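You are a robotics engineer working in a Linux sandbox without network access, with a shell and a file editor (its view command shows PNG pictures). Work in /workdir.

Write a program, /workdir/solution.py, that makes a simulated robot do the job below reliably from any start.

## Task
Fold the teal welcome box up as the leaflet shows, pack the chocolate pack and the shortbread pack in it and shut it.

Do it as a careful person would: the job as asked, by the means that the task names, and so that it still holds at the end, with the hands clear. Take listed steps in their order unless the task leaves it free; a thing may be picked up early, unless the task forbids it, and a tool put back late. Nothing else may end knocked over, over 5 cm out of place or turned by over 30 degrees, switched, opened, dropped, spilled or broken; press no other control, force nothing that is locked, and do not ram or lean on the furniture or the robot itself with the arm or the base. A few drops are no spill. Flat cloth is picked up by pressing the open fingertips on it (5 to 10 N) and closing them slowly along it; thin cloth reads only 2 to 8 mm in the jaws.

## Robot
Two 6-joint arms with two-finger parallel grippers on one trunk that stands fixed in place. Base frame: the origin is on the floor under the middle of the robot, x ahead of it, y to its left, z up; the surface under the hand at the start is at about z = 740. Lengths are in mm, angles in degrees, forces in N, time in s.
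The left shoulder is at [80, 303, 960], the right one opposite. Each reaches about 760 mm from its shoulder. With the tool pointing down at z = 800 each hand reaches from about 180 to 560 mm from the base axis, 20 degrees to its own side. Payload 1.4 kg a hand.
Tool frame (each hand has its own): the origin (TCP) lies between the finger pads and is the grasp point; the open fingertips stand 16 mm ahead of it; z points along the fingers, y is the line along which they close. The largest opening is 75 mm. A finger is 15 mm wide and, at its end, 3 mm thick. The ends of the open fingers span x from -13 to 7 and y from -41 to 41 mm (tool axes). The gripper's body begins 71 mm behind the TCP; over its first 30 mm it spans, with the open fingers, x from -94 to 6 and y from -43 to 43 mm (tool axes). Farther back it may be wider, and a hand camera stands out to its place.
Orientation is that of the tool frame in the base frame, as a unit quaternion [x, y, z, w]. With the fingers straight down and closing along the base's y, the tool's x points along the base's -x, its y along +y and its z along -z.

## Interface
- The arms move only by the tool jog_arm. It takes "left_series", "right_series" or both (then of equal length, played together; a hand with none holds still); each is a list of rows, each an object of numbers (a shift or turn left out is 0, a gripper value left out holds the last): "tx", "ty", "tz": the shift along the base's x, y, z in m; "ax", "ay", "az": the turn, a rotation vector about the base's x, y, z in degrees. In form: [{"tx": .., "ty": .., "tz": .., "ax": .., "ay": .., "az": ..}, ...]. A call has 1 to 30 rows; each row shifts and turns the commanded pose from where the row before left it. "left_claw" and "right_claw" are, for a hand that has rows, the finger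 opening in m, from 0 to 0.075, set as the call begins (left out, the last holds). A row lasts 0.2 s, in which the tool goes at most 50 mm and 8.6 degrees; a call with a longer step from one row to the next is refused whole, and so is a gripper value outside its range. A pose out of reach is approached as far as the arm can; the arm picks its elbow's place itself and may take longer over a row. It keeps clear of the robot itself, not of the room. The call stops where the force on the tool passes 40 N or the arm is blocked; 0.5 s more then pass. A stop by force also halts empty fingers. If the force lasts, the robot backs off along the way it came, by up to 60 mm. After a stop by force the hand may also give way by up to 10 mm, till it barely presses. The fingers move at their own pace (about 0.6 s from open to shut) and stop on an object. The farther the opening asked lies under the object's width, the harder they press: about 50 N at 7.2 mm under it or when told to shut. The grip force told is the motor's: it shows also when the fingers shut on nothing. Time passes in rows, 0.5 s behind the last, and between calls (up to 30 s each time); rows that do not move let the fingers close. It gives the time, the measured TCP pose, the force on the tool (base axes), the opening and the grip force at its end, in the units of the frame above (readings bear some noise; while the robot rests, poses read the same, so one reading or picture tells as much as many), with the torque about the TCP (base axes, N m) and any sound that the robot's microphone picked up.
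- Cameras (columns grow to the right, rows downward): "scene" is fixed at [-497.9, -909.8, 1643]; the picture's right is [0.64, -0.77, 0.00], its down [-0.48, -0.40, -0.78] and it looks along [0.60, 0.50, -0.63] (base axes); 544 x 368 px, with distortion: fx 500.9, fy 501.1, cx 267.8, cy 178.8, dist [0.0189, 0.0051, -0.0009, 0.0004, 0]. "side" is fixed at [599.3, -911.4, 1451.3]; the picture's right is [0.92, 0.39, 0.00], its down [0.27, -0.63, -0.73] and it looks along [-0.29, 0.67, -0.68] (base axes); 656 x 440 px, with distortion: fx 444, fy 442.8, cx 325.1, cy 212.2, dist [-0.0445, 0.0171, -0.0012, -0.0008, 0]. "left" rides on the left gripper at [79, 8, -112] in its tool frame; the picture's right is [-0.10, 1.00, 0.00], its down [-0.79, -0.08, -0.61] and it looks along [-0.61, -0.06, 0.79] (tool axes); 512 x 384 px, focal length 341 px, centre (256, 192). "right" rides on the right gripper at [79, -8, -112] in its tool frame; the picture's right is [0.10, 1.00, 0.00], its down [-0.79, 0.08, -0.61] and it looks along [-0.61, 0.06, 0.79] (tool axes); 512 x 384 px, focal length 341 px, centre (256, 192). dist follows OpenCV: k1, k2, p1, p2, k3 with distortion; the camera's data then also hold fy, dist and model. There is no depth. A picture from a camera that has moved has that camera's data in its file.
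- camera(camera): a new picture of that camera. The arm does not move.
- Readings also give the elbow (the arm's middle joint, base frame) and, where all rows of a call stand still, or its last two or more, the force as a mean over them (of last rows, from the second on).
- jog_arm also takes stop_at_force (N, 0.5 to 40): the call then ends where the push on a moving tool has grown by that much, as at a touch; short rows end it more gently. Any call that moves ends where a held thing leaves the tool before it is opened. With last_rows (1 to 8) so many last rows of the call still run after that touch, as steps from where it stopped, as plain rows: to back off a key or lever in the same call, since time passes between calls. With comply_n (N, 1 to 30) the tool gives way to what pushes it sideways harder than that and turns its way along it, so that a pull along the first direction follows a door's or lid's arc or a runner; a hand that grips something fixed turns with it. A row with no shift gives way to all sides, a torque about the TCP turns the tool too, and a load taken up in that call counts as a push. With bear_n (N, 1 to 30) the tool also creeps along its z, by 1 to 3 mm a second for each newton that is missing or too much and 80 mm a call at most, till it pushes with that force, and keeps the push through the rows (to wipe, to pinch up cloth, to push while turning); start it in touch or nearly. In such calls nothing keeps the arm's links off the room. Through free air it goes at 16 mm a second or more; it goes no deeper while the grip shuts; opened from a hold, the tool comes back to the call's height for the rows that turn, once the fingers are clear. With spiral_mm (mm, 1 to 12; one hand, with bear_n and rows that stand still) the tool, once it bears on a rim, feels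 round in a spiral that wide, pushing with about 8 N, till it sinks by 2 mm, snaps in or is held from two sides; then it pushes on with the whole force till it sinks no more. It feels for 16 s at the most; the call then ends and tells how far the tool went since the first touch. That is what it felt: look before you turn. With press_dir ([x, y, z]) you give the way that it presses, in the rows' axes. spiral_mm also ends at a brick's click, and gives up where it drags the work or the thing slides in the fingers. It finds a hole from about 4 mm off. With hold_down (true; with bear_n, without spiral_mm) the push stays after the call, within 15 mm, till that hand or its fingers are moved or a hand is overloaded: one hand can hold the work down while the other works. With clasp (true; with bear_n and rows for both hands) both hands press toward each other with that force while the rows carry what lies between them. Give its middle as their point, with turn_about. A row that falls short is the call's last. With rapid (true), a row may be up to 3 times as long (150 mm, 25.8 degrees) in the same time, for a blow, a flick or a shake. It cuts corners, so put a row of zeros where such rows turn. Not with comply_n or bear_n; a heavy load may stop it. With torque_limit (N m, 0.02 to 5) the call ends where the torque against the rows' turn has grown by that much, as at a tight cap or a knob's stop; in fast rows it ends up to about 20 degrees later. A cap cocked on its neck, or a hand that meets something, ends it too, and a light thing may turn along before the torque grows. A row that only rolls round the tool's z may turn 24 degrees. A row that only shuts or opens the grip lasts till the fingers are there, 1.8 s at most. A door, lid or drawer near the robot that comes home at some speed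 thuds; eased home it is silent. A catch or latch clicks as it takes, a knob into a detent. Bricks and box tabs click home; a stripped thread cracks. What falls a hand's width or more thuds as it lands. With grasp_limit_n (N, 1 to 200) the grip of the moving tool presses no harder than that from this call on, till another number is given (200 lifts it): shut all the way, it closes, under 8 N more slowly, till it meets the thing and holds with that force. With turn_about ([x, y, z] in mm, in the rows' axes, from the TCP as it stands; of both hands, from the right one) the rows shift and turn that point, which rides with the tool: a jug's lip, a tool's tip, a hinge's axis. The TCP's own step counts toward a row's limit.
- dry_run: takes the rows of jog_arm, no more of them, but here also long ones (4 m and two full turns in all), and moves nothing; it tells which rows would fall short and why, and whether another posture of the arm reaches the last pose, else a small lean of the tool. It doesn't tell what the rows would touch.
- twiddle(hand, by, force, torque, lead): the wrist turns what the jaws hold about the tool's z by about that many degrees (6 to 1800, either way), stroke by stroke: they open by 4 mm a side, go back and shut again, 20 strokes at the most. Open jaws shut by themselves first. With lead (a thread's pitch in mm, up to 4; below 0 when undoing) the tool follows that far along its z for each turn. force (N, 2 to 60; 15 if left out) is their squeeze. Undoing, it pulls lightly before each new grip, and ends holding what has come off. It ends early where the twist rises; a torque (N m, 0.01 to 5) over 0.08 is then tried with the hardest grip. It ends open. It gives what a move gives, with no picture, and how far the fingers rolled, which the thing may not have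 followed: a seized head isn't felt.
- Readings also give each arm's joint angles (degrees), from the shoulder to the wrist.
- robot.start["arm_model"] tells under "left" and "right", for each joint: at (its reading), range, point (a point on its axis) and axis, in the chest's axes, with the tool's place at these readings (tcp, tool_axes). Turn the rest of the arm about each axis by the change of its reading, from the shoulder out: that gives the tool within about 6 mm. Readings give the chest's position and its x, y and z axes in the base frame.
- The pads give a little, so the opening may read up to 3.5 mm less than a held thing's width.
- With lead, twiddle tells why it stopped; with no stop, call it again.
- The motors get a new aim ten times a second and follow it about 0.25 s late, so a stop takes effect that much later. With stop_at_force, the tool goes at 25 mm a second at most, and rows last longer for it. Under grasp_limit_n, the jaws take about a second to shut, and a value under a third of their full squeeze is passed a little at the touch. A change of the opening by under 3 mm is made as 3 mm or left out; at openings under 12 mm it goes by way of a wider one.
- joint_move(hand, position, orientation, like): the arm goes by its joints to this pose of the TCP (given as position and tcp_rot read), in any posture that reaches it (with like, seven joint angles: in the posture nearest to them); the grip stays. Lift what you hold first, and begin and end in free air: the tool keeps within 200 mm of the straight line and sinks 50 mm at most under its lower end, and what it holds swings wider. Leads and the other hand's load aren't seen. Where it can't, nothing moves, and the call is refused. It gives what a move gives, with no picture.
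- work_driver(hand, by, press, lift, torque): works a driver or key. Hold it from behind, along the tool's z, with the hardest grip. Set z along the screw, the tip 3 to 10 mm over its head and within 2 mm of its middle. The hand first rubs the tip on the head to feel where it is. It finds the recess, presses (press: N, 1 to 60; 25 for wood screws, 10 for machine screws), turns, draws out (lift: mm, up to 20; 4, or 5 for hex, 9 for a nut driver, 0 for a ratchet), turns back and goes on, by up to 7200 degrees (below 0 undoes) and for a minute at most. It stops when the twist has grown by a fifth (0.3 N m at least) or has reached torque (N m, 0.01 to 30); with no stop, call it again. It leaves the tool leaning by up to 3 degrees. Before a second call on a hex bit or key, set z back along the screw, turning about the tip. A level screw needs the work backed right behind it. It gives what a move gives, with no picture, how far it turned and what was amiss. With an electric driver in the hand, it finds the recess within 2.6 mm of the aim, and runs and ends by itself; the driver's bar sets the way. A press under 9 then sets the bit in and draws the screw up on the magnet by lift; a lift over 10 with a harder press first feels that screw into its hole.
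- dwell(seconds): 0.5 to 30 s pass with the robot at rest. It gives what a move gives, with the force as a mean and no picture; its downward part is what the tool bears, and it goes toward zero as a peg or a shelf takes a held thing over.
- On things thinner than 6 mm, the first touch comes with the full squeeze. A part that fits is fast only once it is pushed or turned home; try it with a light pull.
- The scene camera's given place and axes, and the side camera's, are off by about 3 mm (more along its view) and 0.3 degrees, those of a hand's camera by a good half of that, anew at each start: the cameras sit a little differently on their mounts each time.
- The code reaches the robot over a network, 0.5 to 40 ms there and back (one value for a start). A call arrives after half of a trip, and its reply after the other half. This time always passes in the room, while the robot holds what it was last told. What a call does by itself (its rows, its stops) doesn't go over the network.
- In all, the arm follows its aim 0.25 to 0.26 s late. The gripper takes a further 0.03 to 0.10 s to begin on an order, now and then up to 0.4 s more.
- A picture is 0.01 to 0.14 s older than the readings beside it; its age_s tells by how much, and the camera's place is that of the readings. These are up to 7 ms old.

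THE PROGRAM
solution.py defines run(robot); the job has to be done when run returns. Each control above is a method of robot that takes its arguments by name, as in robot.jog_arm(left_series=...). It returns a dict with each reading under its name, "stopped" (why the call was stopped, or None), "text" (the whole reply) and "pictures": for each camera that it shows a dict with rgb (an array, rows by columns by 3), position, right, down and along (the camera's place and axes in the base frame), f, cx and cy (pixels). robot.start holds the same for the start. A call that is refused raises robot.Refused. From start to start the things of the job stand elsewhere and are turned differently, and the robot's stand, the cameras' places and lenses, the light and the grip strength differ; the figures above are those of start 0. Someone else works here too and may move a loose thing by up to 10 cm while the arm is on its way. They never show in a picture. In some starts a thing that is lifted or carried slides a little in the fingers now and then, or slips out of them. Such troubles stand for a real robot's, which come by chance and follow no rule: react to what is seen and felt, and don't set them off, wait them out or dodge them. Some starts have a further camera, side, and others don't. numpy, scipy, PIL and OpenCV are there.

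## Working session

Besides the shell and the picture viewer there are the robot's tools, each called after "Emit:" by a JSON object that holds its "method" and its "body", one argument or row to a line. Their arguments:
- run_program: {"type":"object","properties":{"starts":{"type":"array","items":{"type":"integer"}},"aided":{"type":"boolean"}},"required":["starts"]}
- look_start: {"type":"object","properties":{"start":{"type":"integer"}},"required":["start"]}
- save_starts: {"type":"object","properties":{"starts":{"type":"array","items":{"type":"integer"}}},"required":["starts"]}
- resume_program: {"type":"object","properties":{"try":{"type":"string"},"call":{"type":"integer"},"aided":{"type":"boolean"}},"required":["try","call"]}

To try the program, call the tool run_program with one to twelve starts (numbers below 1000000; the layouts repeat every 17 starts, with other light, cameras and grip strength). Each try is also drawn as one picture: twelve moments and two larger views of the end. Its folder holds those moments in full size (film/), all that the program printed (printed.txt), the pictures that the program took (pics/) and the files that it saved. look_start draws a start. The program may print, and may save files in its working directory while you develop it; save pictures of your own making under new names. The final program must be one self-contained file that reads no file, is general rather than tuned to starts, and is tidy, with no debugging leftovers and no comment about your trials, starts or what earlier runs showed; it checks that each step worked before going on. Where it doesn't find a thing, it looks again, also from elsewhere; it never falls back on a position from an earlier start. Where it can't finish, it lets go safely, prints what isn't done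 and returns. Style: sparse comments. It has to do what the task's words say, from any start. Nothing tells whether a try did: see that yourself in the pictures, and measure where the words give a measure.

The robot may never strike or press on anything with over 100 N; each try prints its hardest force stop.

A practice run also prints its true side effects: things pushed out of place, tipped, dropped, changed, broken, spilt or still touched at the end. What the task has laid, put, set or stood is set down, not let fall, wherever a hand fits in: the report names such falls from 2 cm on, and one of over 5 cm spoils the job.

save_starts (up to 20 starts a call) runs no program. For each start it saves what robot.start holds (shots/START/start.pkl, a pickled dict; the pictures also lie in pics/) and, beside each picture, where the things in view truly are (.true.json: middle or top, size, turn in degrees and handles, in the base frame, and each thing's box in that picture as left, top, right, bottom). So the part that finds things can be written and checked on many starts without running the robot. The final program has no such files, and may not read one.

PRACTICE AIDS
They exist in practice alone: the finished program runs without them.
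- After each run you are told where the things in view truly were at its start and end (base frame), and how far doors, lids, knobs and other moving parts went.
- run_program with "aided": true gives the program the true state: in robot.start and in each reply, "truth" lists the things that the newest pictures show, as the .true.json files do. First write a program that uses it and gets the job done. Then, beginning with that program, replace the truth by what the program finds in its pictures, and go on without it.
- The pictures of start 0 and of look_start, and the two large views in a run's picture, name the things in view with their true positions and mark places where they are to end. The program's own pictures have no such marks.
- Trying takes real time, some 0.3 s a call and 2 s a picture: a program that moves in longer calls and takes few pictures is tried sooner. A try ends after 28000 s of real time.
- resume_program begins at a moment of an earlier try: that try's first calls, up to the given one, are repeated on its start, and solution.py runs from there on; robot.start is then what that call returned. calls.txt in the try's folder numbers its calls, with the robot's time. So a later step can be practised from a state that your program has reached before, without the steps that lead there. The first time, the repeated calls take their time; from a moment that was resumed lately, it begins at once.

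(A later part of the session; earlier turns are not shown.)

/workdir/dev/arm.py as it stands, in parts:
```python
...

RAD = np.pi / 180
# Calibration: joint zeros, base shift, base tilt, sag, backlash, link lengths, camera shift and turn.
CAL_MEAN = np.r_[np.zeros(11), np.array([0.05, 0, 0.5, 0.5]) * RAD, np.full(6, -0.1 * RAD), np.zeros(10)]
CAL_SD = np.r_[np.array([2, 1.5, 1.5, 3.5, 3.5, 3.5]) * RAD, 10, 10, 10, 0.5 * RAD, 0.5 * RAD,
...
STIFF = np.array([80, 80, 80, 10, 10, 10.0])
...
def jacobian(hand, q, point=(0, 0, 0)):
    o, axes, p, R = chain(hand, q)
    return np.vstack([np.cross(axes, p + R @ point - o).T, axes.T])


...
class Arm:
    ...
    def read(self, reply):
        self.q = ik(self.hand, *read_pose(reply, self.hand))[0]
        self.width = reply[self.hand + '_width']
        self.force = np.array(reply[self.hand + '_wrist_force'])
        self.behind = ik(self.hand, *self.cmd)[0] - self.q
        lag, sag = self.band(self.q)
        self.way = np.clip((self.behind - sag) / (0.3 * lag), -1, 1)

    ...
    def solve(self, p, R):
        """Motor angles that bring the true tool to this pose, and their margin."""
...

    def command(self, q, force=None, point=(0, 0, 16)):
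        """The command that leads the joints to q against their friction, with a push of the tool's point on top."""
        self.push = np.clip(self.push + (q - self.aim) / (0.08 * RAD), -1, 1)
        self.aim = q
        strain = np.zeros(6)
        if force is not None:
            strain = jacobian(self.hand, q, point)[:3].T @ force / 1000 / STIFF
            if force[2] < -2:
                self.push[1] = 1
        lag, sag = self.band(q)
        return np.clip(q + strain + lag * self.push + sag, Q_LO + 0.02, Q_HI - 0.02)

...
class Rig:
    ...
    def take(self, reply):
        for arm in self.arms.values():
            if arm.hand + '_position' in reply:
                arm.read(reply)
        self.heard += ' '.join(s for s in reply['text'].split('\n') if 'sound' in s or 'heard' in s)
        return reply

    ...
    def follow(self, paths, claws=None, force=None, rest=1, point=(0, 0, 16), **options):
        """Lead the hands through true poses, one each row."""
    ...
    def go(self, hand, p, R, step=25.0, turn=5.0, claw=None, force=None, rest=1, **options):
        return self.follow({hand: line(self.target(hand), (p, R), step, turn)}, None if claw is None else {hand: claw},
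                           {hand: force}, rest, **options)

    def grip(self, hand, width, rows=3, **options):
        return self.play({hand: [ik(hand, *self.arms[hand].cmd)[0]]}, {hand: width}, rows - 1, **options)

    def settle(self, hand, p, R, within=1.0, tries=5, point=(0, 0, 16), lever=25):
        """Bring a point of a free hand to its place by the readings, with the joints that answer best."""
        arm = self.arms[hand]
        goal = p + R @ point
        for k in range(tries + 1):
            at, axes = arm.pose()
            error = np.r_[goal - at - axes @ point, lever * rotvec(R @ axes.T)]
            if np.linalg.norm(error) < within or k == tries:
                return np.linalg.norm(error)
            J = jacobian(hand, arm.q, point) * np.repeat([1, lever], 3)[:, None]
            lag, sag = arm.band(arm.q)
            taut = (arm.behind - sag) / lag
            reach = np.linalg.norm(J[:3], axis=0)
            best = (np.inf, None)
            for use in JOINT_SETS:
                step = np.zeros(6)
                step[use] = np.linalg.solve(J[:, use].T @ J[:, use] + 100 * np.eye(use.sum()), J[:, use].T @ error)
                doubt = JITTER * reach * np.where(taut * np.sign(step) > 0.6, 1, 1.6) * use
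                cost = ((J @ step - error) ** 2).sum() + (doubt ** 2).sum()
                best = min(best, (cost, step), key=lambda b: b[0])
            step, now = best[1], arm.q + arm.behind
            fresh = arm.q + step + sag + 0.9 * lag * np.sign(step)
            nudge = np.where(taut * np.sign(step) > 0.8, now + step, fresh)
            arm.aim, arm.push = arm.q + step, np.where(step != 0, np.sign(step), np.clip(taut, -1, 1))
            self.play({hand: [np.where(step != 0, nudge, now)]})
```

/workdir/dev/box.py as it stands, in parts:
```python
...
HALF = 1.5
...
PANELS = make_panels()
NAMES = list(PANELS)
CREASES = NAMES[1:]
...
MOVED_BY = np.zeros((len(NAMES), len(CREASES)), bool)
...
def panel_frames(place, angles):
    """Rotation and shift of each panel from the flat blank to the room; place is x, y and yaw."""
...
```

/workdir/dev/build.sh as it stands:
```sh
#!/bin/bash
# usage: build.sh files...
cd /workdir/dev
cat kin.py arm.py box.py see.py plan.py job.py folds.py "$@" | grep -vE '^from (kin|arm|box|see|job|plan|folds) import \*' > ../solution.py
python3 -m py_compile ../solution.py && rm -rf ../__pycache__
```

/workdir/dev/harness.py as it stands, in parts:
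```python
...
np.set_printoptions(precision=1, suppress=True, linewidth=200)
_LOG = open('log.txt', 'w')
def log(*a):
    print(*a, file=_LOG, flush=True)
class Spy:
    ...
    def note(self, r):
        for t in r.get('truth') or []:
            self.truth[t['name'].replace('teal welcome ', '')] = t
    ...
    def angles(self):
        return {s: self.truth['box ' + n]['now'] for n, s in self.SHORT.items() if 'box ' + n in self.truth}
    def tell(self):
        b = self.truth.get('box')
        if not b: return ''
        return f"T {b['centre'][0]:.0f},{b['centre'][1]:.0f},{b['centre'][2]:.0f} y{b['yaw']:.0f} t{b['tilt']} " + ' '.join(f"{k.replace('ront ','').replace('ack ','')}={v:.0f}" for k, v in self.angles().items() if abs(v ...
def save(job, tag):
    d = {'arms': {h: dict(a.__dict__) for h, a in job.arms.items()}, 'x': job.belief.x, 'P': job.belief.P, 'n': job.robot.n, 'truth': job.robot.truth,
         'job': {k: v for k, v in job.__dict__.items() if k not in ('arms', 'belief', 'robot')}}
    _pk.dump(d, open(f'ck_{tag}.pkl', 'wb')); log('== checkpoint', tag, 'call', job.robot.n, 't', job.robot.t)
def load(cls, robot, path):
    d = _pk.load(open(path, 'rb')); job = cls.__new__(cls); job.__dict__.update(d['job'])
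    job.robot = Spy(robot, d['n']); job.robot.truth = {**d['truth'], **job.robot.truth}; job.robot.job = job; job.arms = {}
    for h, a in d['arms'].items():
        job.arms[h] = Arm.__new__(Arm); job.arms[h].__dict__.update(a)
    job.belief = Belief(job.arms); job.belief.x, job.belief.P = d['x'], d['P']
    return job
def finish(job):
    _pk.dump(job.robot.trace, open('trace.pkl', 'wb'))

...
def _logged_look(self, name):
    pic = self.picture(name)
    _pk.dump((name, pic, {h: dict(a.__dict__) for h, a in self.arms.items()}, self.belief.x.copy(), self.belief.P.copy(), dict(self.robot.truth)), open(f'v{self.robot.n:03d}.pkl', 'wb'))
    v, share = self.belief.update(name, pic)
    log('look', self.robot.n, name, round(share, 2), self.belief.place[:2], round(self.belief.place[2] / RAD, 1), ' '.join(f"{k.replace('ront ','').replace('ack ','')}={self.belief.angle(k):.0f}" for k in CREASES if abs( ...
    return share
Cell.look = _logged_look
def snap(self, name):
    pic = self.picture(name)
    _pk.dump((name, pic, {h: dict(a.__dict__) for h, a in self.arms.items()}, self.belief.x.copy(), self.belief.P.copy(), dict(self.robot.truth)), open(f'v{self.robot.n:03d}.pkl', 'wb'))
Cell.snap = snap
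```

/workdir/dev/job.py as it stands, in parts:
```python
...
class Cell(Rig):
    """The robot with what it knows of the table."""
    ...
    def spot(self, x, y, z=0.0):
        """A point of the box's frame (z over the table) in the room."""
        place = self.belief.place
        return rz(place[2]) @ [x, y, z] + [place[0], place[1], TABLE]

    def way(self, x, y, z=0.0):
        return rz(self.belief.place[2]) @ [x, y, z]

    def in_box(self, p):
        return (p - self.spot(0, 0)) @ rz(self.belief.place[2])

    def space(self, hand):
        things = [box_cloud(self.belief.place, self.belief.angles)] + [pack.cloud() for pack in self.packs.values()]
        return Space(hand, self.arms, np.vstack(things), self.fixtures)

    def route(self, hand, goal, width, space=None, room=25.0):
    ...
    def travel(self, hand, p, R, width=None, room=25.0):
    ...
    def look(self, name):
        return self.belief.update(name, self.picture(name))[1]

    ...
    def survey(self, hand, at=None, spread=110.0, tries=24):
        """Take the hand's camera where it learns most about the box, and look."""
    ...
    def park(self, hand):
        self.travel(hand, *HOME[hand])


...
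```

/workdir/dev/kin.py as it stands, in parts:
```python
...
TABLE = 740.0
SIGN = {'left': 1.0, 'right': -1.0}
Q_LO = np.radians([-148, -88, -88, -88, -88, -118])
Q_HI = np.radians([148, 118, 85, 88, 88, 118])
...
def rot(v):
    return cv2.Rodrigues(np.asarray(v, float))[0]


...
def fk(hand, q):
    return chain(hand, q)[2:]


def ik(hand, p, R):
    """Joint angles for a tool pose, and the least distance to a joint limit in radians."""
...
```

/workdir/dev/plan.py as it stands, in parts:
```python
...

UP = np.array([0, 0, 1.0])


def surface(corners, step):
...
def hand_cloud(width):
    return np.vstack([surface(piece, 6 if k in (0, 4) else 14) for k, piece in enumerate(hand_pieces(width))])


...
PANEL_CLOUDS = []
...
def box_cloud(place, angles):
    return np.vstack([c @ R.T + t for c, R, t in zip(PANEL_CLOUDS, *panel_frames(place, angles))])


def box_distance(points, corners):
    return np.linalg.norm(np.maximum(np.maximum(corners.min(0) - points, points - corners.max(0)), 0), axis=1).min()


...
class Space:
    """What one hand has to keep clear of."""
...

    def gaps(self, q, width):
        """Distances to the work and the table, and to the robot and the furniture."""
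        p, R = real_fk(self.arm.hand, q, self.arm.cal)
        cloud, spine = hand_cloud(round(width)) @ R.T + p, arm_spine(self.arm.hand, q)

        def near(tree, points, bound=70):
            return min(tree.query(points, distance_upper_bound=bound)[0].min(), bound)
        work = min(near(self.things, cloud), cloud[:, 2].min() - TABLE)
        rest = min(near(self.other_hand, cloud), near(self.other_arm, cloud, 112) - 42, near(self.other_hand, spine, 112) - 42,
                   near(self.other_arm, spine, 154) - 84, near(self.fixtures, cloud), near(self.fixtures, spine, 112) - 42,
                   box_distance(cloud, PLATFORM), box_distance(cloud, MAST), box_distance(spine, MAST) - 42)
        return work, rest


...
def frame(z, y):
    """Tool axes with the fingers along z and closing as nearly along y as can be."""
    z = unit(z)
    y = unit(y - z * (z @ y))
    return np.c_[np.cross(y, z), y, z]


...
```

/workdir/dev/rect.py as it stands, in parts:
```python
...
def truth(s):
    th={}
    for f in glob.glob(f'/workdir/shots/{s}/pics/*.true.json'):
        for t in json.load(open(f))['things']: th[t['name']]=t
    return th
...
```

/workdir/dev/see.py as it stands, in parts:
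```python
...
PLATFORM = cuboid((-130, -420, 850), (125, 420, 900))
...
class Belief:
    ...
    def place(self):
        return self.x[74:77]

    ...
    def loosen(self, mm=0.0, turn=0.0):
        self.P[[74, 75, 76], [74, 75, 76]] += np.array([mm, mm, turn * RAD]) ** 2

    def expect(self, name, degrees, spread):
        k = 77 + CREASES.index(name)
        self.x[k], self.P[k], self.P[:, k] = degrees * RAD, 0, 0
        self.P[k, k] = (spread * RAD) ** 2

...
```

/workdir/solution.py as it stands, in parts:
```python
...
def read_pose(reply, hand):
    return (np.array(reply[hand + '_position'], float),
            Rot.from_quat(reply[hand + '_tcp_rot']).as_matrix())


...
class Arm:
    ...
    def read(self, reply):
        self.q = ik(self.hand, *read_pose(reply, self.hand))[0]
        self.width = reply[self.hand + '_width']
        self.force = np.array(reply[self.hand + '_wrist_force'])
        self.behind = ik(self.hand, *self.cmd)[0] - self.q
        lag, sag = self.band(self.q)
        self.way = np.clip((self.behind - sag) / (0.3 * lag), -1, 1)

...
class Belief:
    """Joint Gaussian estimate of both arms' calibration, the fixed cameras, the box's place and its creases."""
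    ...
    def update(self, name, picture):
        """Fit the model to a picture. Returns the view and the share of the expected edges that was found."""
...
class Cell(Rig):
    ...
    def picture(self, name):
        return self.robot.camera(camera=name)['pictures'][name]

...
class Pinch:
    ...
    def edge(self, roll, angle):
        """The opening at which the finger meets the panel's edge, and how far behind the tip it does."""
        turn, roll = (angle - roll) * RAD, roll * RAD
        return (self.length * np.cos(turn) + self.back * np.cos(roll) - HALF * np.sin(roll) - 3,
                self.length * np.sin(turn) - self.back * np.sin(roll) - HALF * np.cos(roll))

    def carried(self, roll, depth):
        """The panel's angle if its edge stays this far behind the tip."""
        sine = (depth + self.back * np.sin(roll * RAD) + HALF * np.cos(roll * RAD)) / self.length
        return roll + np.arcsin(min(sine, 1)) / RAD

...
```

View /tmp/a.png

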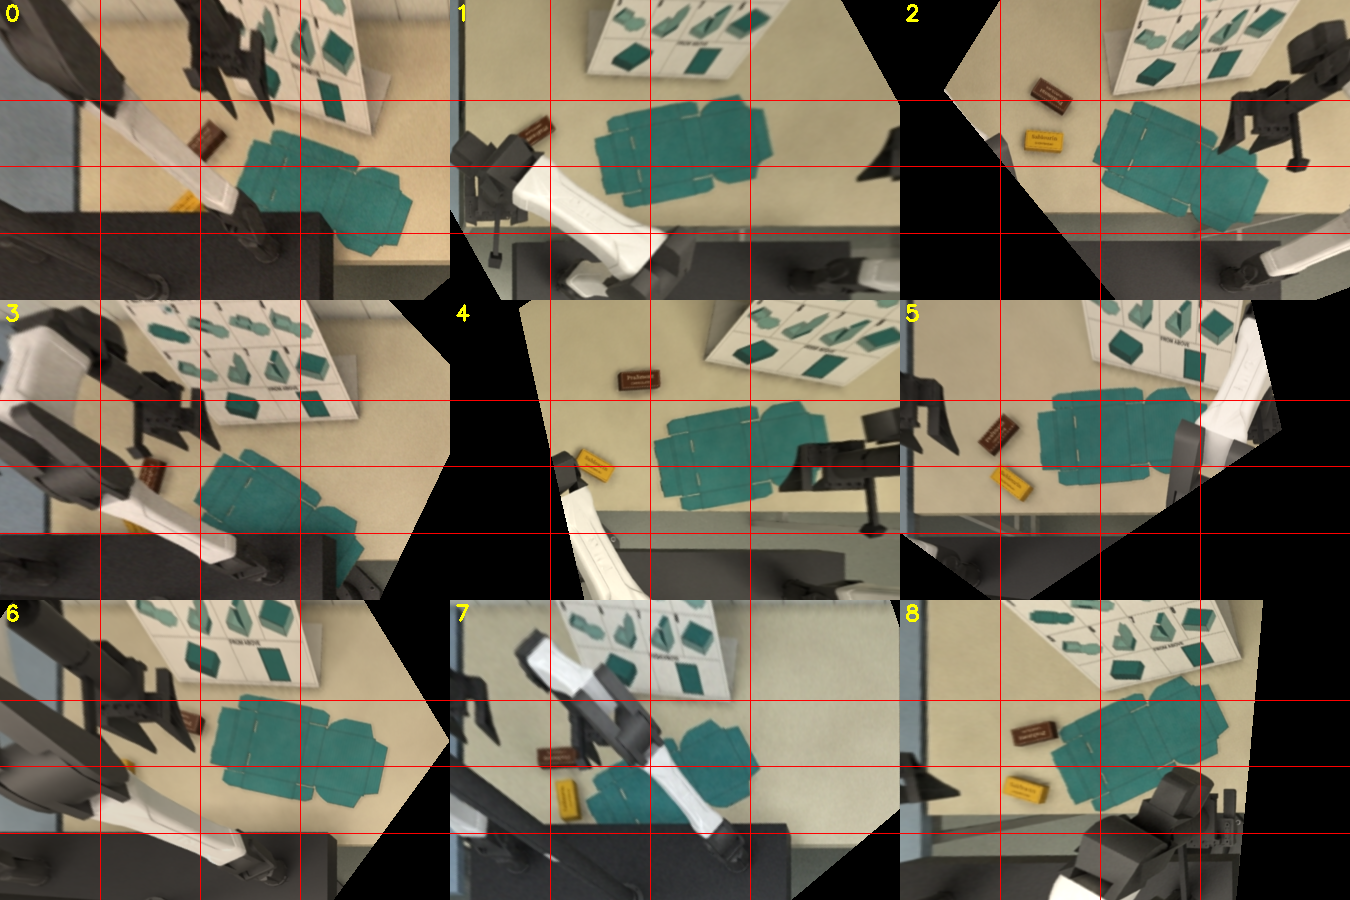

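View /tmp/b.png

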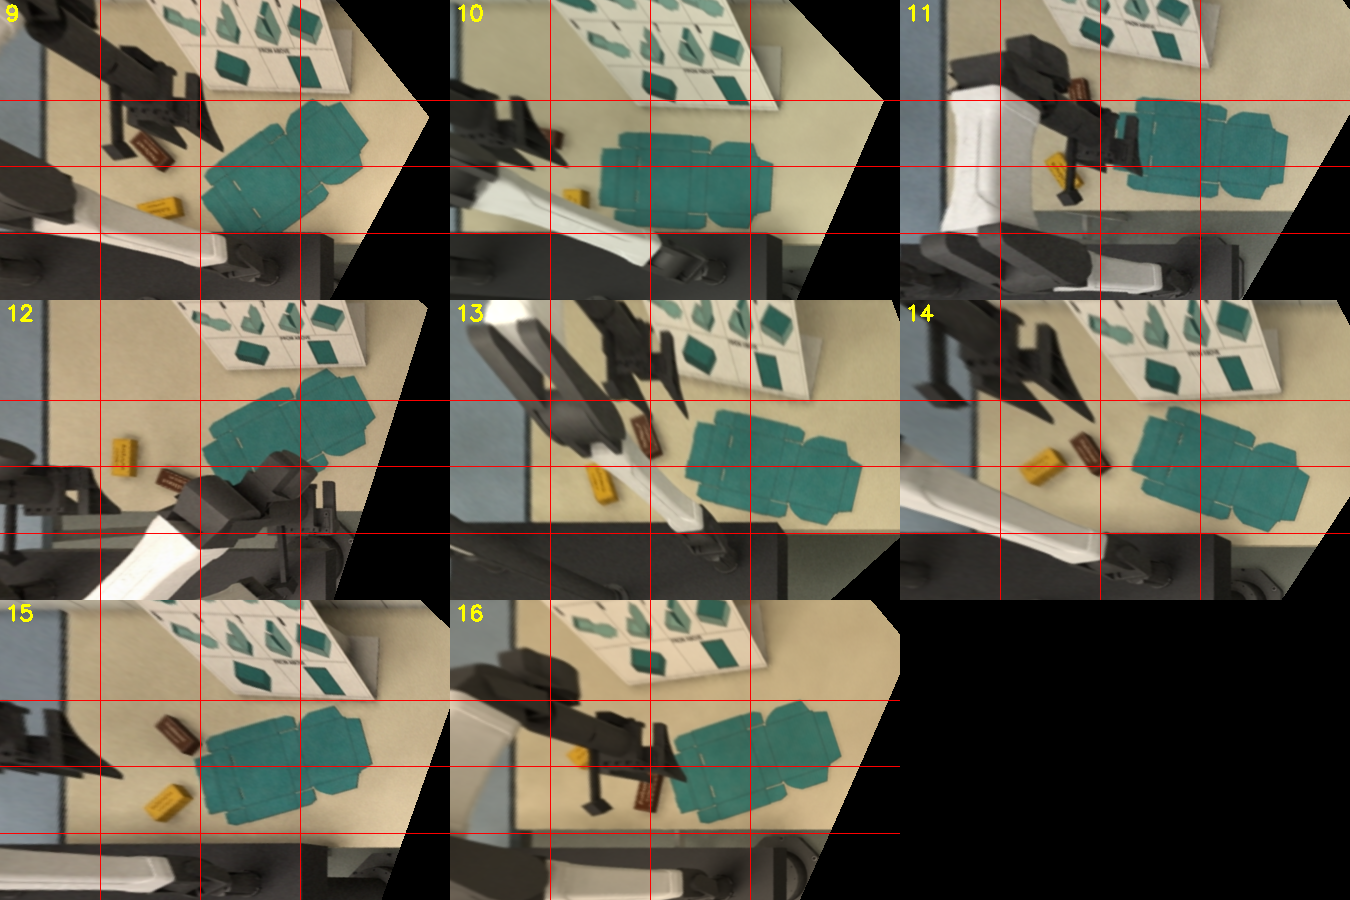

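```bash
cd /workdir/dev; python3 - <<'EOF'
s=open('arm.py').read()
s=s.replace("""            strain = jacobian(self.hand, q, point)[:3].T @ force / 1000 / STIFF
            if force[2] < -2:""","""            strain = self.strain(q, force, point)
            if force[2] < -2:""")
s=s.replace("""    def command(self, q,""","""    def strain(self, q, force, point=(0, 0, 16)):
        \"\"\"How far the joints' commands must lead for a push, kept short of what counts as a blocked arm.\"\"\"
        lead = jacobian(self.hand, q, point)[:3].T @ force / 1000 / STIFF
        return lead * min(1, 88 / (np.linalg.norm(jacobian(self.hand, q)[:3] @ lead) + 1e-9))

    def command(self, q,""")
s=s.replace("""    def settle(self,""","""    def land(self, hand, p, R, point, rise=12.0, within=1.8, care=np.diag([1.0, 1, 0])):
        \"\"\"Set a point of the hand down, and again with a correction while the readings put it beside its place.\"\"\"
        shift = np.zeros(3)
        for k in range(5):
            self.go(hand, p + shift + rise * UP, R, 12, rest=0)
            self.go(hand, p + shift - 3 * UP, R, 5)
            at, axes = self.arms[hand].pose()
            error = care @ (p + R @ point - at - axes @ point)
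            if np.linalg.norm(error) < within + 0.3 * k:
                break
            shift += 0.85 * error
        return error

    def settle(self,""")
s=s.replace("RAD = np.pi / 180\n","RAD = np.pi / 180\nUP = np.array([0, 0, 1.0])\n")
open('arm.py','w').write(s)
s=open('plan.py').read()
s=s.replace("UP = np.array([0, 0, 1.0])\n\n","")
s=s.replace("""    def gaps(self, q, width):""","""    def guarded(self, q, width):
        \"\"\"Distance of a commanded pose from where the robot's own guard would hold it back.\"\"\"
        p, R = fk(self.arm.hand, q)
        local = hand_cloud(round(width))
        return box_distance(local[local[:, 0] < 8] @ R.T + p, PLATFORM) - 43

    def rate(self, poses):
        \"\"\"How well the hand fits into these poses (position, axes, opening, push): 1 is roomy, under 0 it does not.\"\"\"
        solved = [self.arm.solve(*pose[:2]) for pose in poses]
        marks = [min(margin for _, margin in solved) / RAD - 6]
        if marks[0] < 0 or max(np.abs(a[0] - b[0]).max() for a in solved for b in solved) > 3.3:
            return -1.0
        work = rest = guard = np.inf
        for (p, R, width, push), (q, _) in zip(poses, solved):
            local = hand_cloud(round(width))
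            cloud = local @ R.T + p
            work = min(work, self.things.query(cloud, distance_upper_bound=40)[0].min(), cloud[local[:, 2] < -20, 2].min() - TABLE)
            rest = min(rest, self.gaps(q, width)[1])
            lead = self.arm.strain(q, push)
            guard = min(guard, self.guarded(q, width), self.guarded(q + lead, width))
            marks.append(min((q + lead - Q_LO).min(), (Q_HI - q - lead).min()) / RAD - 3)
        self.marks = np.array([min(marks) / 16, (work - 4) / 14, (rest - 10) / 25, (guard - 8) / 20])
        return min(self.marks.min(), 1)

    def gaps(self, q, width):""")
s=s.replace("box_distance(cloud, PLATFORM), box","box_distance(cloud, PLATFORM) - 12, self.guarded(q, width) + 15, box")
open('plan.py','w').write(s)
s=open('job.py').read()
s=s.replace("""    def space(self, hand):
        things = [box_cloud(self.belief.place, self.belief.angles)] + [pack.cloud() for pack in self.packs.values()]
        return Space(hand, self.arms, np.vstack(things), self.fixtures)
""","""    def space(self, hand, skip=None):
        \"\"\"The room for a hand; for work on the panels in skip, without these and without what lies flat.\"\"\"
        frames = zip(NAMES, PANEL_CLOUDS, *panel_frames(self.belief.place, self.belief.angles))
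        things = [cloud @ R.T + t for name, cloud, R, t in frames if name not in (skip or ())]
        things = np.vstack(things + [pack.cloud() for pack in self.packs.values()] + [[[3000, 0, 1000]]])
        return Space(hand, self.arms, things if skip is None else things[things[:, 2] > TABLE + 8], self.fixtures)

    def choose(self, moves, skip):
        \"\"\"The moves that fit, best first. A move has a hand, an outline of poses and a cost.\"\"\"
        spaces = {hand: self.space(hand, skip) for hand in SIGN}
        rated = [(spaces[move.hand].rate(move.outline()), move) for move in moves]
        return [move for mark, move in sorted(rated, key=lambda r: r[1].cost - r[0]) if mark > 0]
""")
open('job.py','w').write(s)
EOF
cat > folds.py <<'EOF'
from job import *

# ---------------------------------------------------------------- folding

LENGTH = {'side': 49.2, 'inner': 48.1, 'flap': 40.8, 'wing': 40.8}
PLACES = {'side': (0, -35, 35), 'inner': (0, -18, 18), 'flap': (0, -40, 40), 'wing': (222, 205, 240)}
ROLL = 25.0


def carried_by(name):
    return [n for n, moved in zip(NAMES, MOVED_BY[:, CREASES.index(name)]) if moved]


def sets_to(angle):
    """Where a crease comes to rest after it has been held at an angle."""
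    return max(0.65 * (angle - 11), 0)


class Pinch:
    """One finger stands on the flat card behind a crease while the other draws the panel up and over."""

    def __init__(self, cell, name, back, hand, flip, lean, shift):
        self.hand, self.flip, self.back, self.options = hand, flip, back, (hand, flip, lean, shift)
        _, at, axis, _ = PANELS[name]
        self.length = LENGTH[name.strip('+-')]
        self.axis = cell.way(*axis)
        self.out = np.cross(UP, self.axis)
        self.origin = cell.spot(*(np.add(at, np.abs(axis) * shift)), HALF)
        self.R = frame(-UP + np.tan(lean * RAD) * self.axis, -flip * self.out)
        self.corner = -5 if self.R[2, 0] > 0 else 6
        self.push = -15 * UP - 3.5 * self.out
        self.cost = 0.02 * (shift != PLACES[name.strip('+-')][0])
        arm = cell.arms[hand]
        q = ik(hand, *self.pose(ROLL, 50))[0]
        self.cost += np.linalg.norm(jacobian(hand, q)[:3] @ arm.strain(q, self.push / 10)) / 40

    def point(self, width):
        return np.array([self.corner, self.flip * (width / 2 + 3), 16])

    def pose(self, roll, width, height=0.0):
        R = rot(self.axis * roll * RAD) @ self.R
        return self.origin - self.back * self.out + (HALF + height) * UP - R @ self.point(width), R

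    def edge(self, roll, angle):
        """The opening at which the finger meets the panel's edge, and how far behind the tip it does."""
        turn, roll = (angle - roll) * RAD, roll * RAD
        return (self.length * np.cos(turn) + self.back * np.cos(roll) - HALF * np.sin(roll) - 3,
                self.length * np.sin(turn) - self.back * np.sin(roll) - HALF * np.cos(roll))

    def carried(self, roll, depth):
        """The panel's angle if its edge stays this far behind the tip."""
        sine = (depth + self.back * np.sin(roll * RAD) + HALF * np.cos(roll * RAD)) / self.length
        return roll + np.arcsin(min(sine, 1)) / RAD

    def opening(self, roll, angle):
        """The opening at which the fingertip holds the panel at an angle past upright."""
        return (self.back * np.sin(angle * RAD) + HALF * (1 + np.cos(angle * RAD))) / np.sin((angle - roll) * RAD) - 3

    def outline(self):
        return [(*self.pose(roll, width, height), width, self.push * (height == 0))
                for roll, width, height in ((-2, 75, 40), (-2, 75, 0), (ROLL, 60, 0), (ROLL, 20, 0))]


class Wall:
    """An upright panel held by its faces."""

    def __init__(self, cell, name, hand, flip, lean, shift, depth=20.0):
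        self.hand, self.options = hand, (hand, flip, lean, shift)
        Rs, ts = panel_frames(cell.belief.place, cell.belief.angles)
        k = NAMES.index(name)
        _, at, axis, _ = PANELS[name]
        along, out = np.array([*axis, 0.0]), np.cross(UP, [*axis, 0.0])
        self.R = Rs[k] @ frame(-out + np.tan(lean * RAD) * along, flip * UP)
        tip = np.array([*at, 0.0]) + np.abs(along) * shift + (LENGTH[name.strip('+-')] - depth) * out
        self.p = Rs[k] @ tip + ts[k] - 16 * self.R[:, 2]
        self.axis, self.origin = Rs[k] @ along, Rs[k] @ [*at, 0] + ts[k]
        self.cost = 0.002 * abs(lean)
        self.later = []

    def outline(self):
        return [(self.p - 40 * self.R[:, 2], self.R, 36, 0 * UP), (self.p, self.R, 36, 0 * UP)] + [(*pose, 36, 0 * UP) for pose in self.later]


def swung(pose, origin, turn):
    R = rot(turn)
    return origin + R @ (pose[0] - origin), R @ pose[1]


class Folder(Cell):
    def pinches(self, name, back):
        return self.choose([Pinch(self, name, back, hand, flip, lean, shift) for hand in SIGN for flip in (1, -1)
                            for lean in (-25, -12, 12, 25) for shift in PLACES[name.strip('+-')]], carried_by(name))

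    def anchor(self, pinch, rise):
        self.travel(pinch.hand, *pinch.pose(-2, 75, rise + 20), 75)
        error = self.land(pinch.hand, *pinch.pose(-2, 75), pinch.point(75), care=np.outer(pinch.out, pinch.out))
        self.note('land', pinch, error)
        self.anchored(pinch, [(-1, 75)], share=0.5, rest=0)
        self.anchored(pinch, [(-0.5, 75)])

    def anchored(self, pinch, states, claw=None, share=1.0, **options):
        hand = pinch.hand
        return self.follow({hand: [pinch.pose(roll, width, -1) for roll, width in states]}, None if claw is None else {hand: claw},
                           {hand: share * pinch.push}, point=pinch.point(states[-1][1]), **options)

    def jaws(self, pinch, roll, width, step=9.0):
        """Change the opening in steps, the hand moving so that the standing finger stays."""
        now = self.arms[pinch.hand].width
        for w in np.linspace(now, width, int(abs(width - now) / step) + 2)[1:]:
            self.anchored(pinch, [(roll, w)], w, rest=0)
            self.note(f' jaws {w:.0f}', pinch)

    def leave(self, pinch, roll):
        width = self.arms[pinch.hand].width
        self.anchored(pinch, [(roll, width)], share=0.3, rest=0)
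        self.follow({pinch.hand: [pinch.pose(roll * (1 - k / 6), width, 12 * k) for k in range(1, 7)]}, grasp_limit_n=200)

    def wait(self, seconds):
        self.take(self.robot.dwell(seconds=seconds))

    def lift(self, pinch, angle):
        """Raise a flat panel in up to three pinches, each of which takes its edge deeper into the jaws."""
        arm = self.arms[pinch.hand]
        self.anchor(pinch, pinch.length * np.sin(angle * RAD))
        while True:
            top = 17 if angle < 4 else ROLL
            first, depth = pinch.edge(-2, angle)
            states = [(r, pinch.edge(r, pinch.carried(r, depth))[0]) for r in np.linspace(-0.5, top, int(top / 4) + 2)[1:]]
            self.anchored(pinch, [(-0.5, first)], states[-1][1] - 7, rest=2, grasp_limit_n=9)
            self.note(f'pinch {first:.0f}', pinch)
            off = arm.width - first
            self.anchored(pinch, [(roll, width + off) for roll, width in states])
            reached = pinch.carried(top, depth)
            self.note(f'roll {reached:.0f} {states[-1][1] + off:.0f}', pinch)
            if reached > 62:
                break
            self.wait(5)
            self.note('held', pinch)
            self.jaws(pinch, top, 75)
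            self.anchored(pinch, [(roll, 75) for roll in np.linspace(top, -0.5, int(top / 5) + 1)[1:]])
            self.note('back', pinch)
            angle = sets_to(reached - 2)
        self.jaws(pinch, ROLL, 8)
        self.wait(6)
        self.note('held', pinch)
        self.jaws(pinch, ROLL, 60, 14)
        self.leave(pinch, ROLL)

    def overfold(self, pinch, angle):
        self.anchor(pinch, pinch.length)
        self.anchored(pinch, [(roll, 75) for roll in np.linspace(0, ROLL, 6)], grasp_limit_n=20)
        self.jaws(pinch, ROLL, pinch.opening(ROLL, angle))
        self.wait(9)
        self.note('held', pinch)
        self.jaws(pinch, ROLL, 70, 14)
        self.leave(pinch, ROLL)

    def slide(self, name, place):
        """Move the box over the table by an upright wall."""
        now = self.belief.place.copy()
        turn = (place[2] - now[2] + np.pi) % (2 * np.pi) - np.pi
        shift = np.r_[place[:2] - now[:2], 0]
        n = int(max(np.linalg.norm(shift) / 15, abs(turn) / RAD / 3)) + 1
        walls = [Wall(self, name, hand, flip, lean, at) for hand in SIGN for flip in (1, -1) for lean in (-25, 0, 25) for at in PLACES[name.strip('+-')]]
        for wall in walls:
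            wall.path = [swung((wall.p + shift * k / n, wall.R), self.spot(0, 0) + shift * k / n, UP * turn * k / n) for k in range(1, n + 1)]
            wall.later = [wall.path[-1]]
        wall = self.choose(walls, NAMES)[0]
        hand = wall.hand
        self.travel(hand, wall.p - 45 * wall.R[:, 2], wall.R, 36)
        self.go(hand, wall.p, wall.R, 12)
        self.grip(hand, 0, grasp_limit_n=200)
        self.follow({hand: wall.path})
        self.grip(hand, 36)
        p, R = wall.path[-1]
        self.go(hand, p - 60 * R[:, 2], R, 15)
        self.belief.place[:] = now + [*shift[:2], turn]
        self.belief.loosen(4, 2)
        return hand
EOF
cat > xb.py <<'EOF'
def tipoff(R, side, w):
    ys = [side * w / 2] if side else [-3, 3]
    c = np.array([(x, y, 16) for x in (-5, 6) for y in ys])
    return c[(c @ R.T)[:, 2].argmin()]
def _note(self, tag, P=None, *more):
    s = ''
    if isinstance(P, Pinch):
        A = self.arms[P.hand]
        def uv(o): p, R = A.pose(); d = p + R @ o - P.origin; return np.array([d @ P.out, d[2]])
        s = f"in {uv(P.point(A.width))} out {uv([P.corner, -P.flip * A.width / 2, 16])} w {A.width} g {self.robot.trace[-1][3].get(P.hand + '_grip_force')} lead {np.linalg.norm(A.cmd[0] - fk(P.hand, A.q)[0]):.0f}"
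    elif P in SIGN:
        A = self.arms[P]; p, R = A.pose(); s = f'tip {self.in_box(p + 16 * R[:, 2])} w {A.width} F {A.force}'
    log(self.robot.n, tag, s, *more, self.robot.tell())
Cell.note = _note
def tell_belief(J):
    J.snap('scene')
    for n, a in J.robot.angles().items(): J.belief.expect(n, a, 1.5)
    b = J.robot.truth['box']; d = np.array(b['centre'][:2]) - J.belief.place[:2]
    J.belief.place[:2] += d; J.belief.place[2] = b['yaw'] * RAD; J.belief.loosen(2, 1)
EOF
cat > x7.py <<'EOF'
def panel(J, name, goal):
    P = J.pinches(name, 73 - LENGTH[name.strip('+-')])[0]; log(name, P.options); h = P.hand
    J.lift(P, 0); tell_belief(J); J.look(h); J.park(h)
    P = J.pinches(name, 45)[0]; log(name, P.options); h = P.hand
    J.overfold(P, goal); tell_belief(J); J.look(h); J.park(h)
    save(J, name)
def run(robot):
    J = load(Folder, robot, '/workdir/runs/008_start10/ck_cal.pkl'); robot = J.robot
    panel(J, 'side-', 136)
    h = J.slide('side-', np.array([390, -43, np.pi])); J.note('slid', h); J.look(h); J.survey(h); J.park(h)
    save(J, 'slid')
    panel(J, 'side+', 136)
    finish(J)
EOF
./build.sh harness.py xb.py x7.py
```

```text
(no output)
```

Emit:
{"method": "resume_program", "body": {
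  "try": "008_start10",
  "call": 28,
  "aided": true
}}

```text
start 10: the program crashed; ended at 64 s after 0 calls; force stops 0; side effects: none; picture: runs/020_start10/film.png
truly, at the start (base frame, mm): teal welcome box middle [354.0, -43.0, 741.0], turned 177.0 degrees; chocolate pack middle [479.0, 314.0, 749.0], turned 81.0 degrees; teal welcome box inside top [354.0, -45.0, 743.0], turned 177.0 degrees; shortbread pack middle [265.0, 203.0, 750.0], turned 0.0 degrees; teal welcome box right side middle [238.0, -37.0, 741.0], turned to 0.0 degrees (shut 90.0, open 0.0); teal welcome box inner wall middle [363.0, 118.0, 741.0], turned to 0.0 degrees (shut 90.0, open 0.0); teal welcome box right front ear middle [244.0, 70.0, 741.0], turned to -0.0 degrees (shut 90.0, open 0.0); teal welcome box wall top middle [362.0, 91.0, 741.0], turned to -0.0 degrees (shut 90.0, open 0.0); teal welcome box right back ear middle [232.0, -142.0, 741.0], turned to 0.0 degrees (shut 90.0, open 0.0); teal welcome box front wall middle [360.0, 63.0, 741.0], turned to -0.0 degrees (shut 90.0, open 0.0); teal welcome box back wall middle [348.0, -150.0, 741.0], turned to -0.0 degrees (shut 90.0, open 0.0); teal welcome box left side middle [470.0, -50.0, 741.0], turned to 0.0 degrees (shut 90.0, open 0.0); teal welcome box right lid wing middle [237.0, -248.0, 741.0], turned to 0.0 degrees (shut 90.0, open 0.0); teal welcome box left front ear middle [476.0, 57.0, 741.0], turned to -0.0 degrees (shut 90.0, open 0.0); teal welcome box left back ear middle [464.0, -155.0, 741.0], turned to 0.0 degrees (shut 90.0, open 0.0); teal welcome box lid middle [342.0, -250.0, 741.0], turned to 0.0 degrees (shut 90.0, open 0.0)
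truly, at the end (base frame, mm): teal welcome box middle [354.0, -43.0, 741.0], turned 177.0 degrees; chocolate pack middle [479.0, 314.0, 749.0], turned 81.0 degrees; teal welcome box inside top [354.0, -45.0, 743.0], turned 177.0 degrees; shortbread pack middle [265.0, 203.0, 750.0], turned 0.0 degrees; teal welcome box lid flap middle [337.0, -347.0, 741.0], turned to 0.0 degrees (shut 90.0, open 0.0); teal welcome box lid middle [342.0, -250.0, 741.0], turned to 0.0 degrees (shut 90.0, open 0.0); teal welcome box right lid wing middle [237.0, -248.0, 741.0], turned to 0.0 degrees (shut 90.0, open 0.0); teal welcome box left lid wing middle [448.0, -259.0, 741.0], turned to 0.0 degrees (shut 90.0, open 0.0); teal welcome box back wall middle [348.0, -150.0, 741.0], turned to -0.0 degrees (shut 90.0, open 0.0); teal welcome box right back ear middle [232.0, -142.0, 741.0], turned to 0.0 degrees (shut 90.0, open 0.0); teal welcome box inner wall middle [363.0, 118.0, 741.0], turned to 0.0 degrees (shut 90.0, open 0.0); teal welcome box left back ear middle [464.0, -155.0, 741.0], turned to 0.0 degrees (shut 90.0, open 0.0); teal welcome box wall top middle [362.0, 91.0, 741.0], turned to -0.0 degrees (shut 90.0, open 0.0); teal welcome box right front ear middle [244.0, 70.0, 741.0], turned to -0.0 degrees (shut 90.0, open 0.0); teal welcome box front wall middle [360.0, 63.0, 741.0], turned to -0.0 degrees (shut 90.0, open 0.0); teal welcome box right side middle [238.0, -37.0, 741.0], turned to 0.0 degrees (shut 90.0, open 0.0)
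truly, parts that move: teal welcome box right side turns from 90 (shut) to 0 (open) degrees: 0 at the start, 0 to 0 on the way, 0 at the end; teal welcome box inner wall turns from 90 (shut) to 0 (open) degrees: 0 at the start, 0 to 0 on the way, 0 at the end; teal welcome box right front ear turns from 90 (shut) to 0 (open) degrees: -0 at the start, -0 to -0 on the way, -0 at the end; teal welcome box wall top turns from 90 (shut) to 0 (open) degrees: -0 at the start, -0 to -0 on the way, -0 at the end; teal welcome box right back ear turns from 90 (shut) to 0 (open) degrees: 0 at the start, 0 to 0 on the way, 0 at the end; teal welcome box front wall turns from 90 (shut) to 0 (open) degrees: -0 at the start, -0 to -0 on the way, -0 at the end; teal welcome box back wall turns from 90 (shut) to 0 (open) degrees: -0 at the start, -0 to -0 on the way, -0 at the end; teal welcome box left side turns from 90 (shut) to 0 (open) degrees: 0 at the start, 0 to 0 on the way, 0 at the end
Traceback (most recent call last):
  File "solution.py", line 1282, in run
    panel(J, 'side-', 136)
    ~~~~~^^^^^^^^^^^^^^^^^
  File "solution.py", line 1275, in panel
    P = J.pinches(name, 73 - LENGTH[name.strip('+-')])[0]; log(name, P.options); h = P.hand
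        ~~~~~~~~~^^^^^^^^^^^^^^^^^^^^^^^^^^^^^^^^^^^^^
  File "solution.py", line 1109, in pinches
    return self.choose([Pinch(self, name, back, hand, flip, lean, shift) for hand in SIGN for flip in (1, -1)
                        ~~~~~^^^^^^^^^^^^^^^^^^^^^^^^^^^^^^^^^^^^^^^^^^^
  File "solution.py", line 1053, in __init__
    self.cost += np.linalg.norm(jacobian(hand, q)[:3] @ arm.strain(q, self.push / 10)) / 40
                                                        ~~~~~~~~~~^^^^^^^^^^^^^^^^^^^
TypeError: 'numpy.ndarray' object is not callable
```

```bash
cd /workdir/runs; cat $(ls -d * | tail -1)/log.txt | cut -c1-200
```

```text
(no output)
```

```bash
cd /workdir/dev; python3 - <<'EOF'
s=open('harness.py').read()
s=s.replace("job.arms[h].__dict__.update(a)","job.arms[h].__dict__.update({k: v for k, v in a.items() if not hasattr(Arm, k)})")
s=s.replace("    job.belief = Belief(job.arms); job.belief.x, job.belief.P = d['x'], d['P']\n","    job.belief = Belief(job.arms); job.belief.x, job.belief.P = d['x'], d['P']\n    if MOCK: robot.adopt(job)\n")
s=s.replace("_LOG = open('log.txt', 'w')","_LOG = open('log.txt', 'w'); MOCK = bool(_os.environ.get('MOCK'))")
s=s.replace("    pic = self.picture(name)\n    _pk.dump((name, pic, {h: dict(a.__dict__) for h, a in self.arms.items()}, self.belief.x.copy(), self.belief.P.copy(), dict(self.robot.truth)), open(f'v{self.robot.n:03d}.pkl', 'wb'))\n    v, share","    if MOCK: return 1.0\n    pic = self.picture(name)\n    _pk.dump((name, pic, {h: dict(a.__dict__) for h, a in self.arms.items()}, self.belief.x.copy(), self.belief.P.copy(), dict(self.robot.truth)), open(f'v{self.robot.n:03d}.pkl', 'wb'))\n    v, share")
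s=s.replace("def snap(self, name):\n","def snap(self, name):\n    if MOCK: return\n")
open('harness.py','w').write(s)
s=open('xb.py').read()
s=s.replace("def tell_belief(J):\n","def tell_belief(J, guess={}):\n    if MOCK:\n        for n, a in guess.items(): J.belief.expect(n, a, 1.5)\n        return\n")
open('xb.py','w').write(s)
s=open('x7.py').read()
s=s.replace("J.lift(P, 0); tell_belief(J)","J.lift(P, 0); tell_belief(J, {name: 65})").replace("goal); tell_belief(J)","goal); tell_belief(J, {name: 82})")
open('x7.py','w').write(s)
EOF
cat > mock.py <<'EOF'
import os, sys, runpy, time, numpy as np
os.environ['MOCK'] = '1'; os.makedirs('/tmp/mock', exist_ok=True); os.chdir('/tmp/mock')
from scipy.spatial.transform import Rotation as Rot
G = runpy.run_path('/workdir/solution.py')
class Mock:
    class Refused(Exception): pass
    def __init__(s): s.start = {}; s.t = 0; s.n = 0
    def adopt(s, job): s.job = job; s.w = {h: a.width for h, a in job.arms.items()}
    def reply(s):
        r = {'stopped': None, 'text': '', 'time': s.t}; s.n += 1
        for h, a in s.job.arms.items():
            p, R = G['fk'](h, a.aim)
            r.update({h + '_position': p, h + '_tcp_rot': Rot.from_matrix(R).as_quat(), h + '_width': s.w[h], h + '_wrist_force': [0, 0, 0], h + '_grip_force': 0})
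        return r
    def jog_arm(s, **k):
        for h in s.w:
            if h + '_claw' in k: assert 0 <= k[h + '_claw'] <= .075 and h + '_series' in k; s.w[h] = max(k[h + '_claw'] * 1000, 2)
            s.t += .2 * len(k.get(h + '_series', []))
        return s.reply()
    def joint_move(s, **k): return s.reply()
    def dwell(s, seconds): s.t += seconds; return s.reply()
m = Mock(); t = time.time()
try: G['run'](m)
finally: print('mock calls', m.n, 'sim', round(m.t), 'real', round(time.time() - t))
EOF
./build.sh harness.py xb.py x7.py; python3 mock.py; grep -E "^side" /tmp/mock/log.txt
```

```text
mock calls 110 sim 145 real 2
side- ('right', 1, -12, 0)
side- ('right', 1, -12, 0)
side+ ('right', -1, 25, 0)
side+ ('right', -1, 25, 0)
```

Emit:
{"method": "resume_program", "body": {
  "try": "008_start10",
  "call": 28,
  "aided": true
}}

```text
start 10: the program crashed; ended at 162 s after 55 calls; force stops 0; side effects: none; picture: runs/021_start10/film.png
truly, at the start (base frame, mm): teal welcome box middle [354.0, -43.0, 741.0], turned 177.0 degrees; chocolate pack middle [479.0, 314.0, 749.0], turned 81.0 degrees; teal welcome box inside top [354.0, -45.0, 743.0], turned 177.0 degrees; shortbread pack middle [265.0, 203.0, 750.0], turned 0.0 degrees; teal welcome box right side middle [238.0, -37.0, 741.0], turned to 0.0 degrees (shut 90.0, open 0.0); teal welcome box inner wall middle [363.0, 118.0, 741.0], turned to 0.0 degrees (shut 90.0, open 0.0); teal welcome box right front ear middle [244.0, 70.0, 741.0], turned to -0.0 degrees (shut 90.0, open 0.0); teal welcome box wall top middle [362.0, 91.0, 741.0], turned to -0.0 degrees (shut 90.0, open 0.0); teal welcome box right back ear middle [232.0, -142.0, 741.0], turned to 0.0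 degrees (shut 90.0, open 0.0); teal welcome box front wall middle [360.0, 63.0, 741.0], turned to -0.0 degrees (shut 90.0, open 0.0); teal welcome box back wall middle [348.0, -150.0, 741.0], turned to -0.0 degrees (shut 90.0, open 0.0); teal welcome box left side middle [470.0, -50.0, 741.0], turned to 0.0 degrees (shut 90.0, open 0.0); teal welcome box right lid wing middle [237.0, -248.0, 741.0], turned to 0.0 degrees (shut 90.0, open 0.0); teal welcome box left front ear middle [476.0, 57.0, 741.0], turned to -0.0 degrees (shut 90.0, open 0.0); teal welcome box left back ear middle [464.0, -155.0, 741.0], turned to 0.0 degrees (shut 90.0, open 0.0); teal welcome box lid middle [342.0, -250.0, 741.0], turned to 0.0 degrees (shut 90.0, open 0.0)
truly, at the end (base frame, mm): teal welcome box middle [339.0, -43.0, 742.0], turned 177.0 degrees; chocolate pack middle [479.0, 314.0, 749.0], turned 81.0 degrees; teal welcome box inside top [339.0, -45.0, 743.0], turned 177.0 degrees; shortbread pack middle [265.0, 203.0, 750.0], turned 0.0 degrees; teal welcome box lid flap middle [325.0, -347.0, 741.0], turned to -0.0 degrees (shut 90.0, open 0.0); teal welcome box lid middle [329.0, -250.0, 741.0], turned to 0.0 degrees (shut 90.0, open 0.0); teal welcome box right lid wing middle [223.0, -248.0, 742.0], turned to 0.0 degrees (shut 90.0, open 0.0); teal welcome box left lid wing middle [435.0, -258.0, 742.0], turned to 0.4 degrees (shut 90.0, open 0.0); teal welcome box back wall middle [334.0, -149.0, 742.0], turned to -0.0 degrees (shut 90.0, open 0.0); teal welcome box right back ear middle [218.0, -143.0, 742.0], turned to 0.1 degrees (shut 90.0, open 0.0); teal welcome box left back ear middle [449.0, -154.0, 745.0], turned to 0.1 degrees (shut 90.0, open 0.0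); teal welcome box inner wall middle [346.0, 118.0, 742.0], turned to -0.0 degrees (shut 90.0, open 0.0); teal welcome box wall top middle [345.0, 91.0, 742.0], turned to -0.0 degrees (shut 90.0, open 0.0); teal welcome box right front ear middle [228.0, 70.0, 742.0], turned to 0.4 degrees (shut 90.0, open 0.0); teal welcome box front wall middle [344.0, 63.0, 742.0], turned to 0.5 degrees (shut 90.0, open 0.0); teal welcome box right side middle [223.0, -38.0, 742.0], turned to 0.2 degrees (shut 90.0, open 0.0)
truly, parts that move: teal welcome box right side turns from 90 (shut) to 0 (open) degrees: 0 at the start, 0 to 0.2 on the way, 0.2 at the end; teal welcome box inner wall turns from 90 (shut) to 0 (open) degrees: 0 at the start, 0 to 0 on the way, -0 at the end; teal welcome box right front ear turns from 90 (shut) to 0 (open) degrees: -0 at the start, -0 to 0.4 on the way, 0.4 at the end; teal welcome box wall top turns from 90 (shut) to 0 (open) degrees: -0 at the start, -0 to -0 on the way, -0 at the end; teal welcome box right back ear turns from 90 (shut) to 0 (open) degrees: 0 at the start, 0 to 0.1 on the way, 0.1 at the end; teal welcome box front wall turns from 90 (shut) to 0 (open) degrees: -0 at the start, -0 to 0.5 on the way, 0.5 at the end; teal welcome box back wall turns from 90 (shut) to 0 (open) degrees: -0 at the start, -0 to 0.5 on the way, -0 at the end; teal welcome box left side turns from 90 (shut) to 0 (open) degrees: 0 at the start, 0 to 34.5 on the way, 7.7 at the end
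Traceback (most recent call last):
  File "solution.py", line 1289, in run
    h = J.slide('side-', np.array([390, -43, np.pi])); J.note('slid', h); J.look(h); J.survey(h); J.park(h)
  File "solution.py", line 1186, in slide
    wall = self.choose(walls, NAMES)[0]
           ~~~~~~~~~~~~~~~~~~~~~~~~~^^^
IndexError: list index out of range
```

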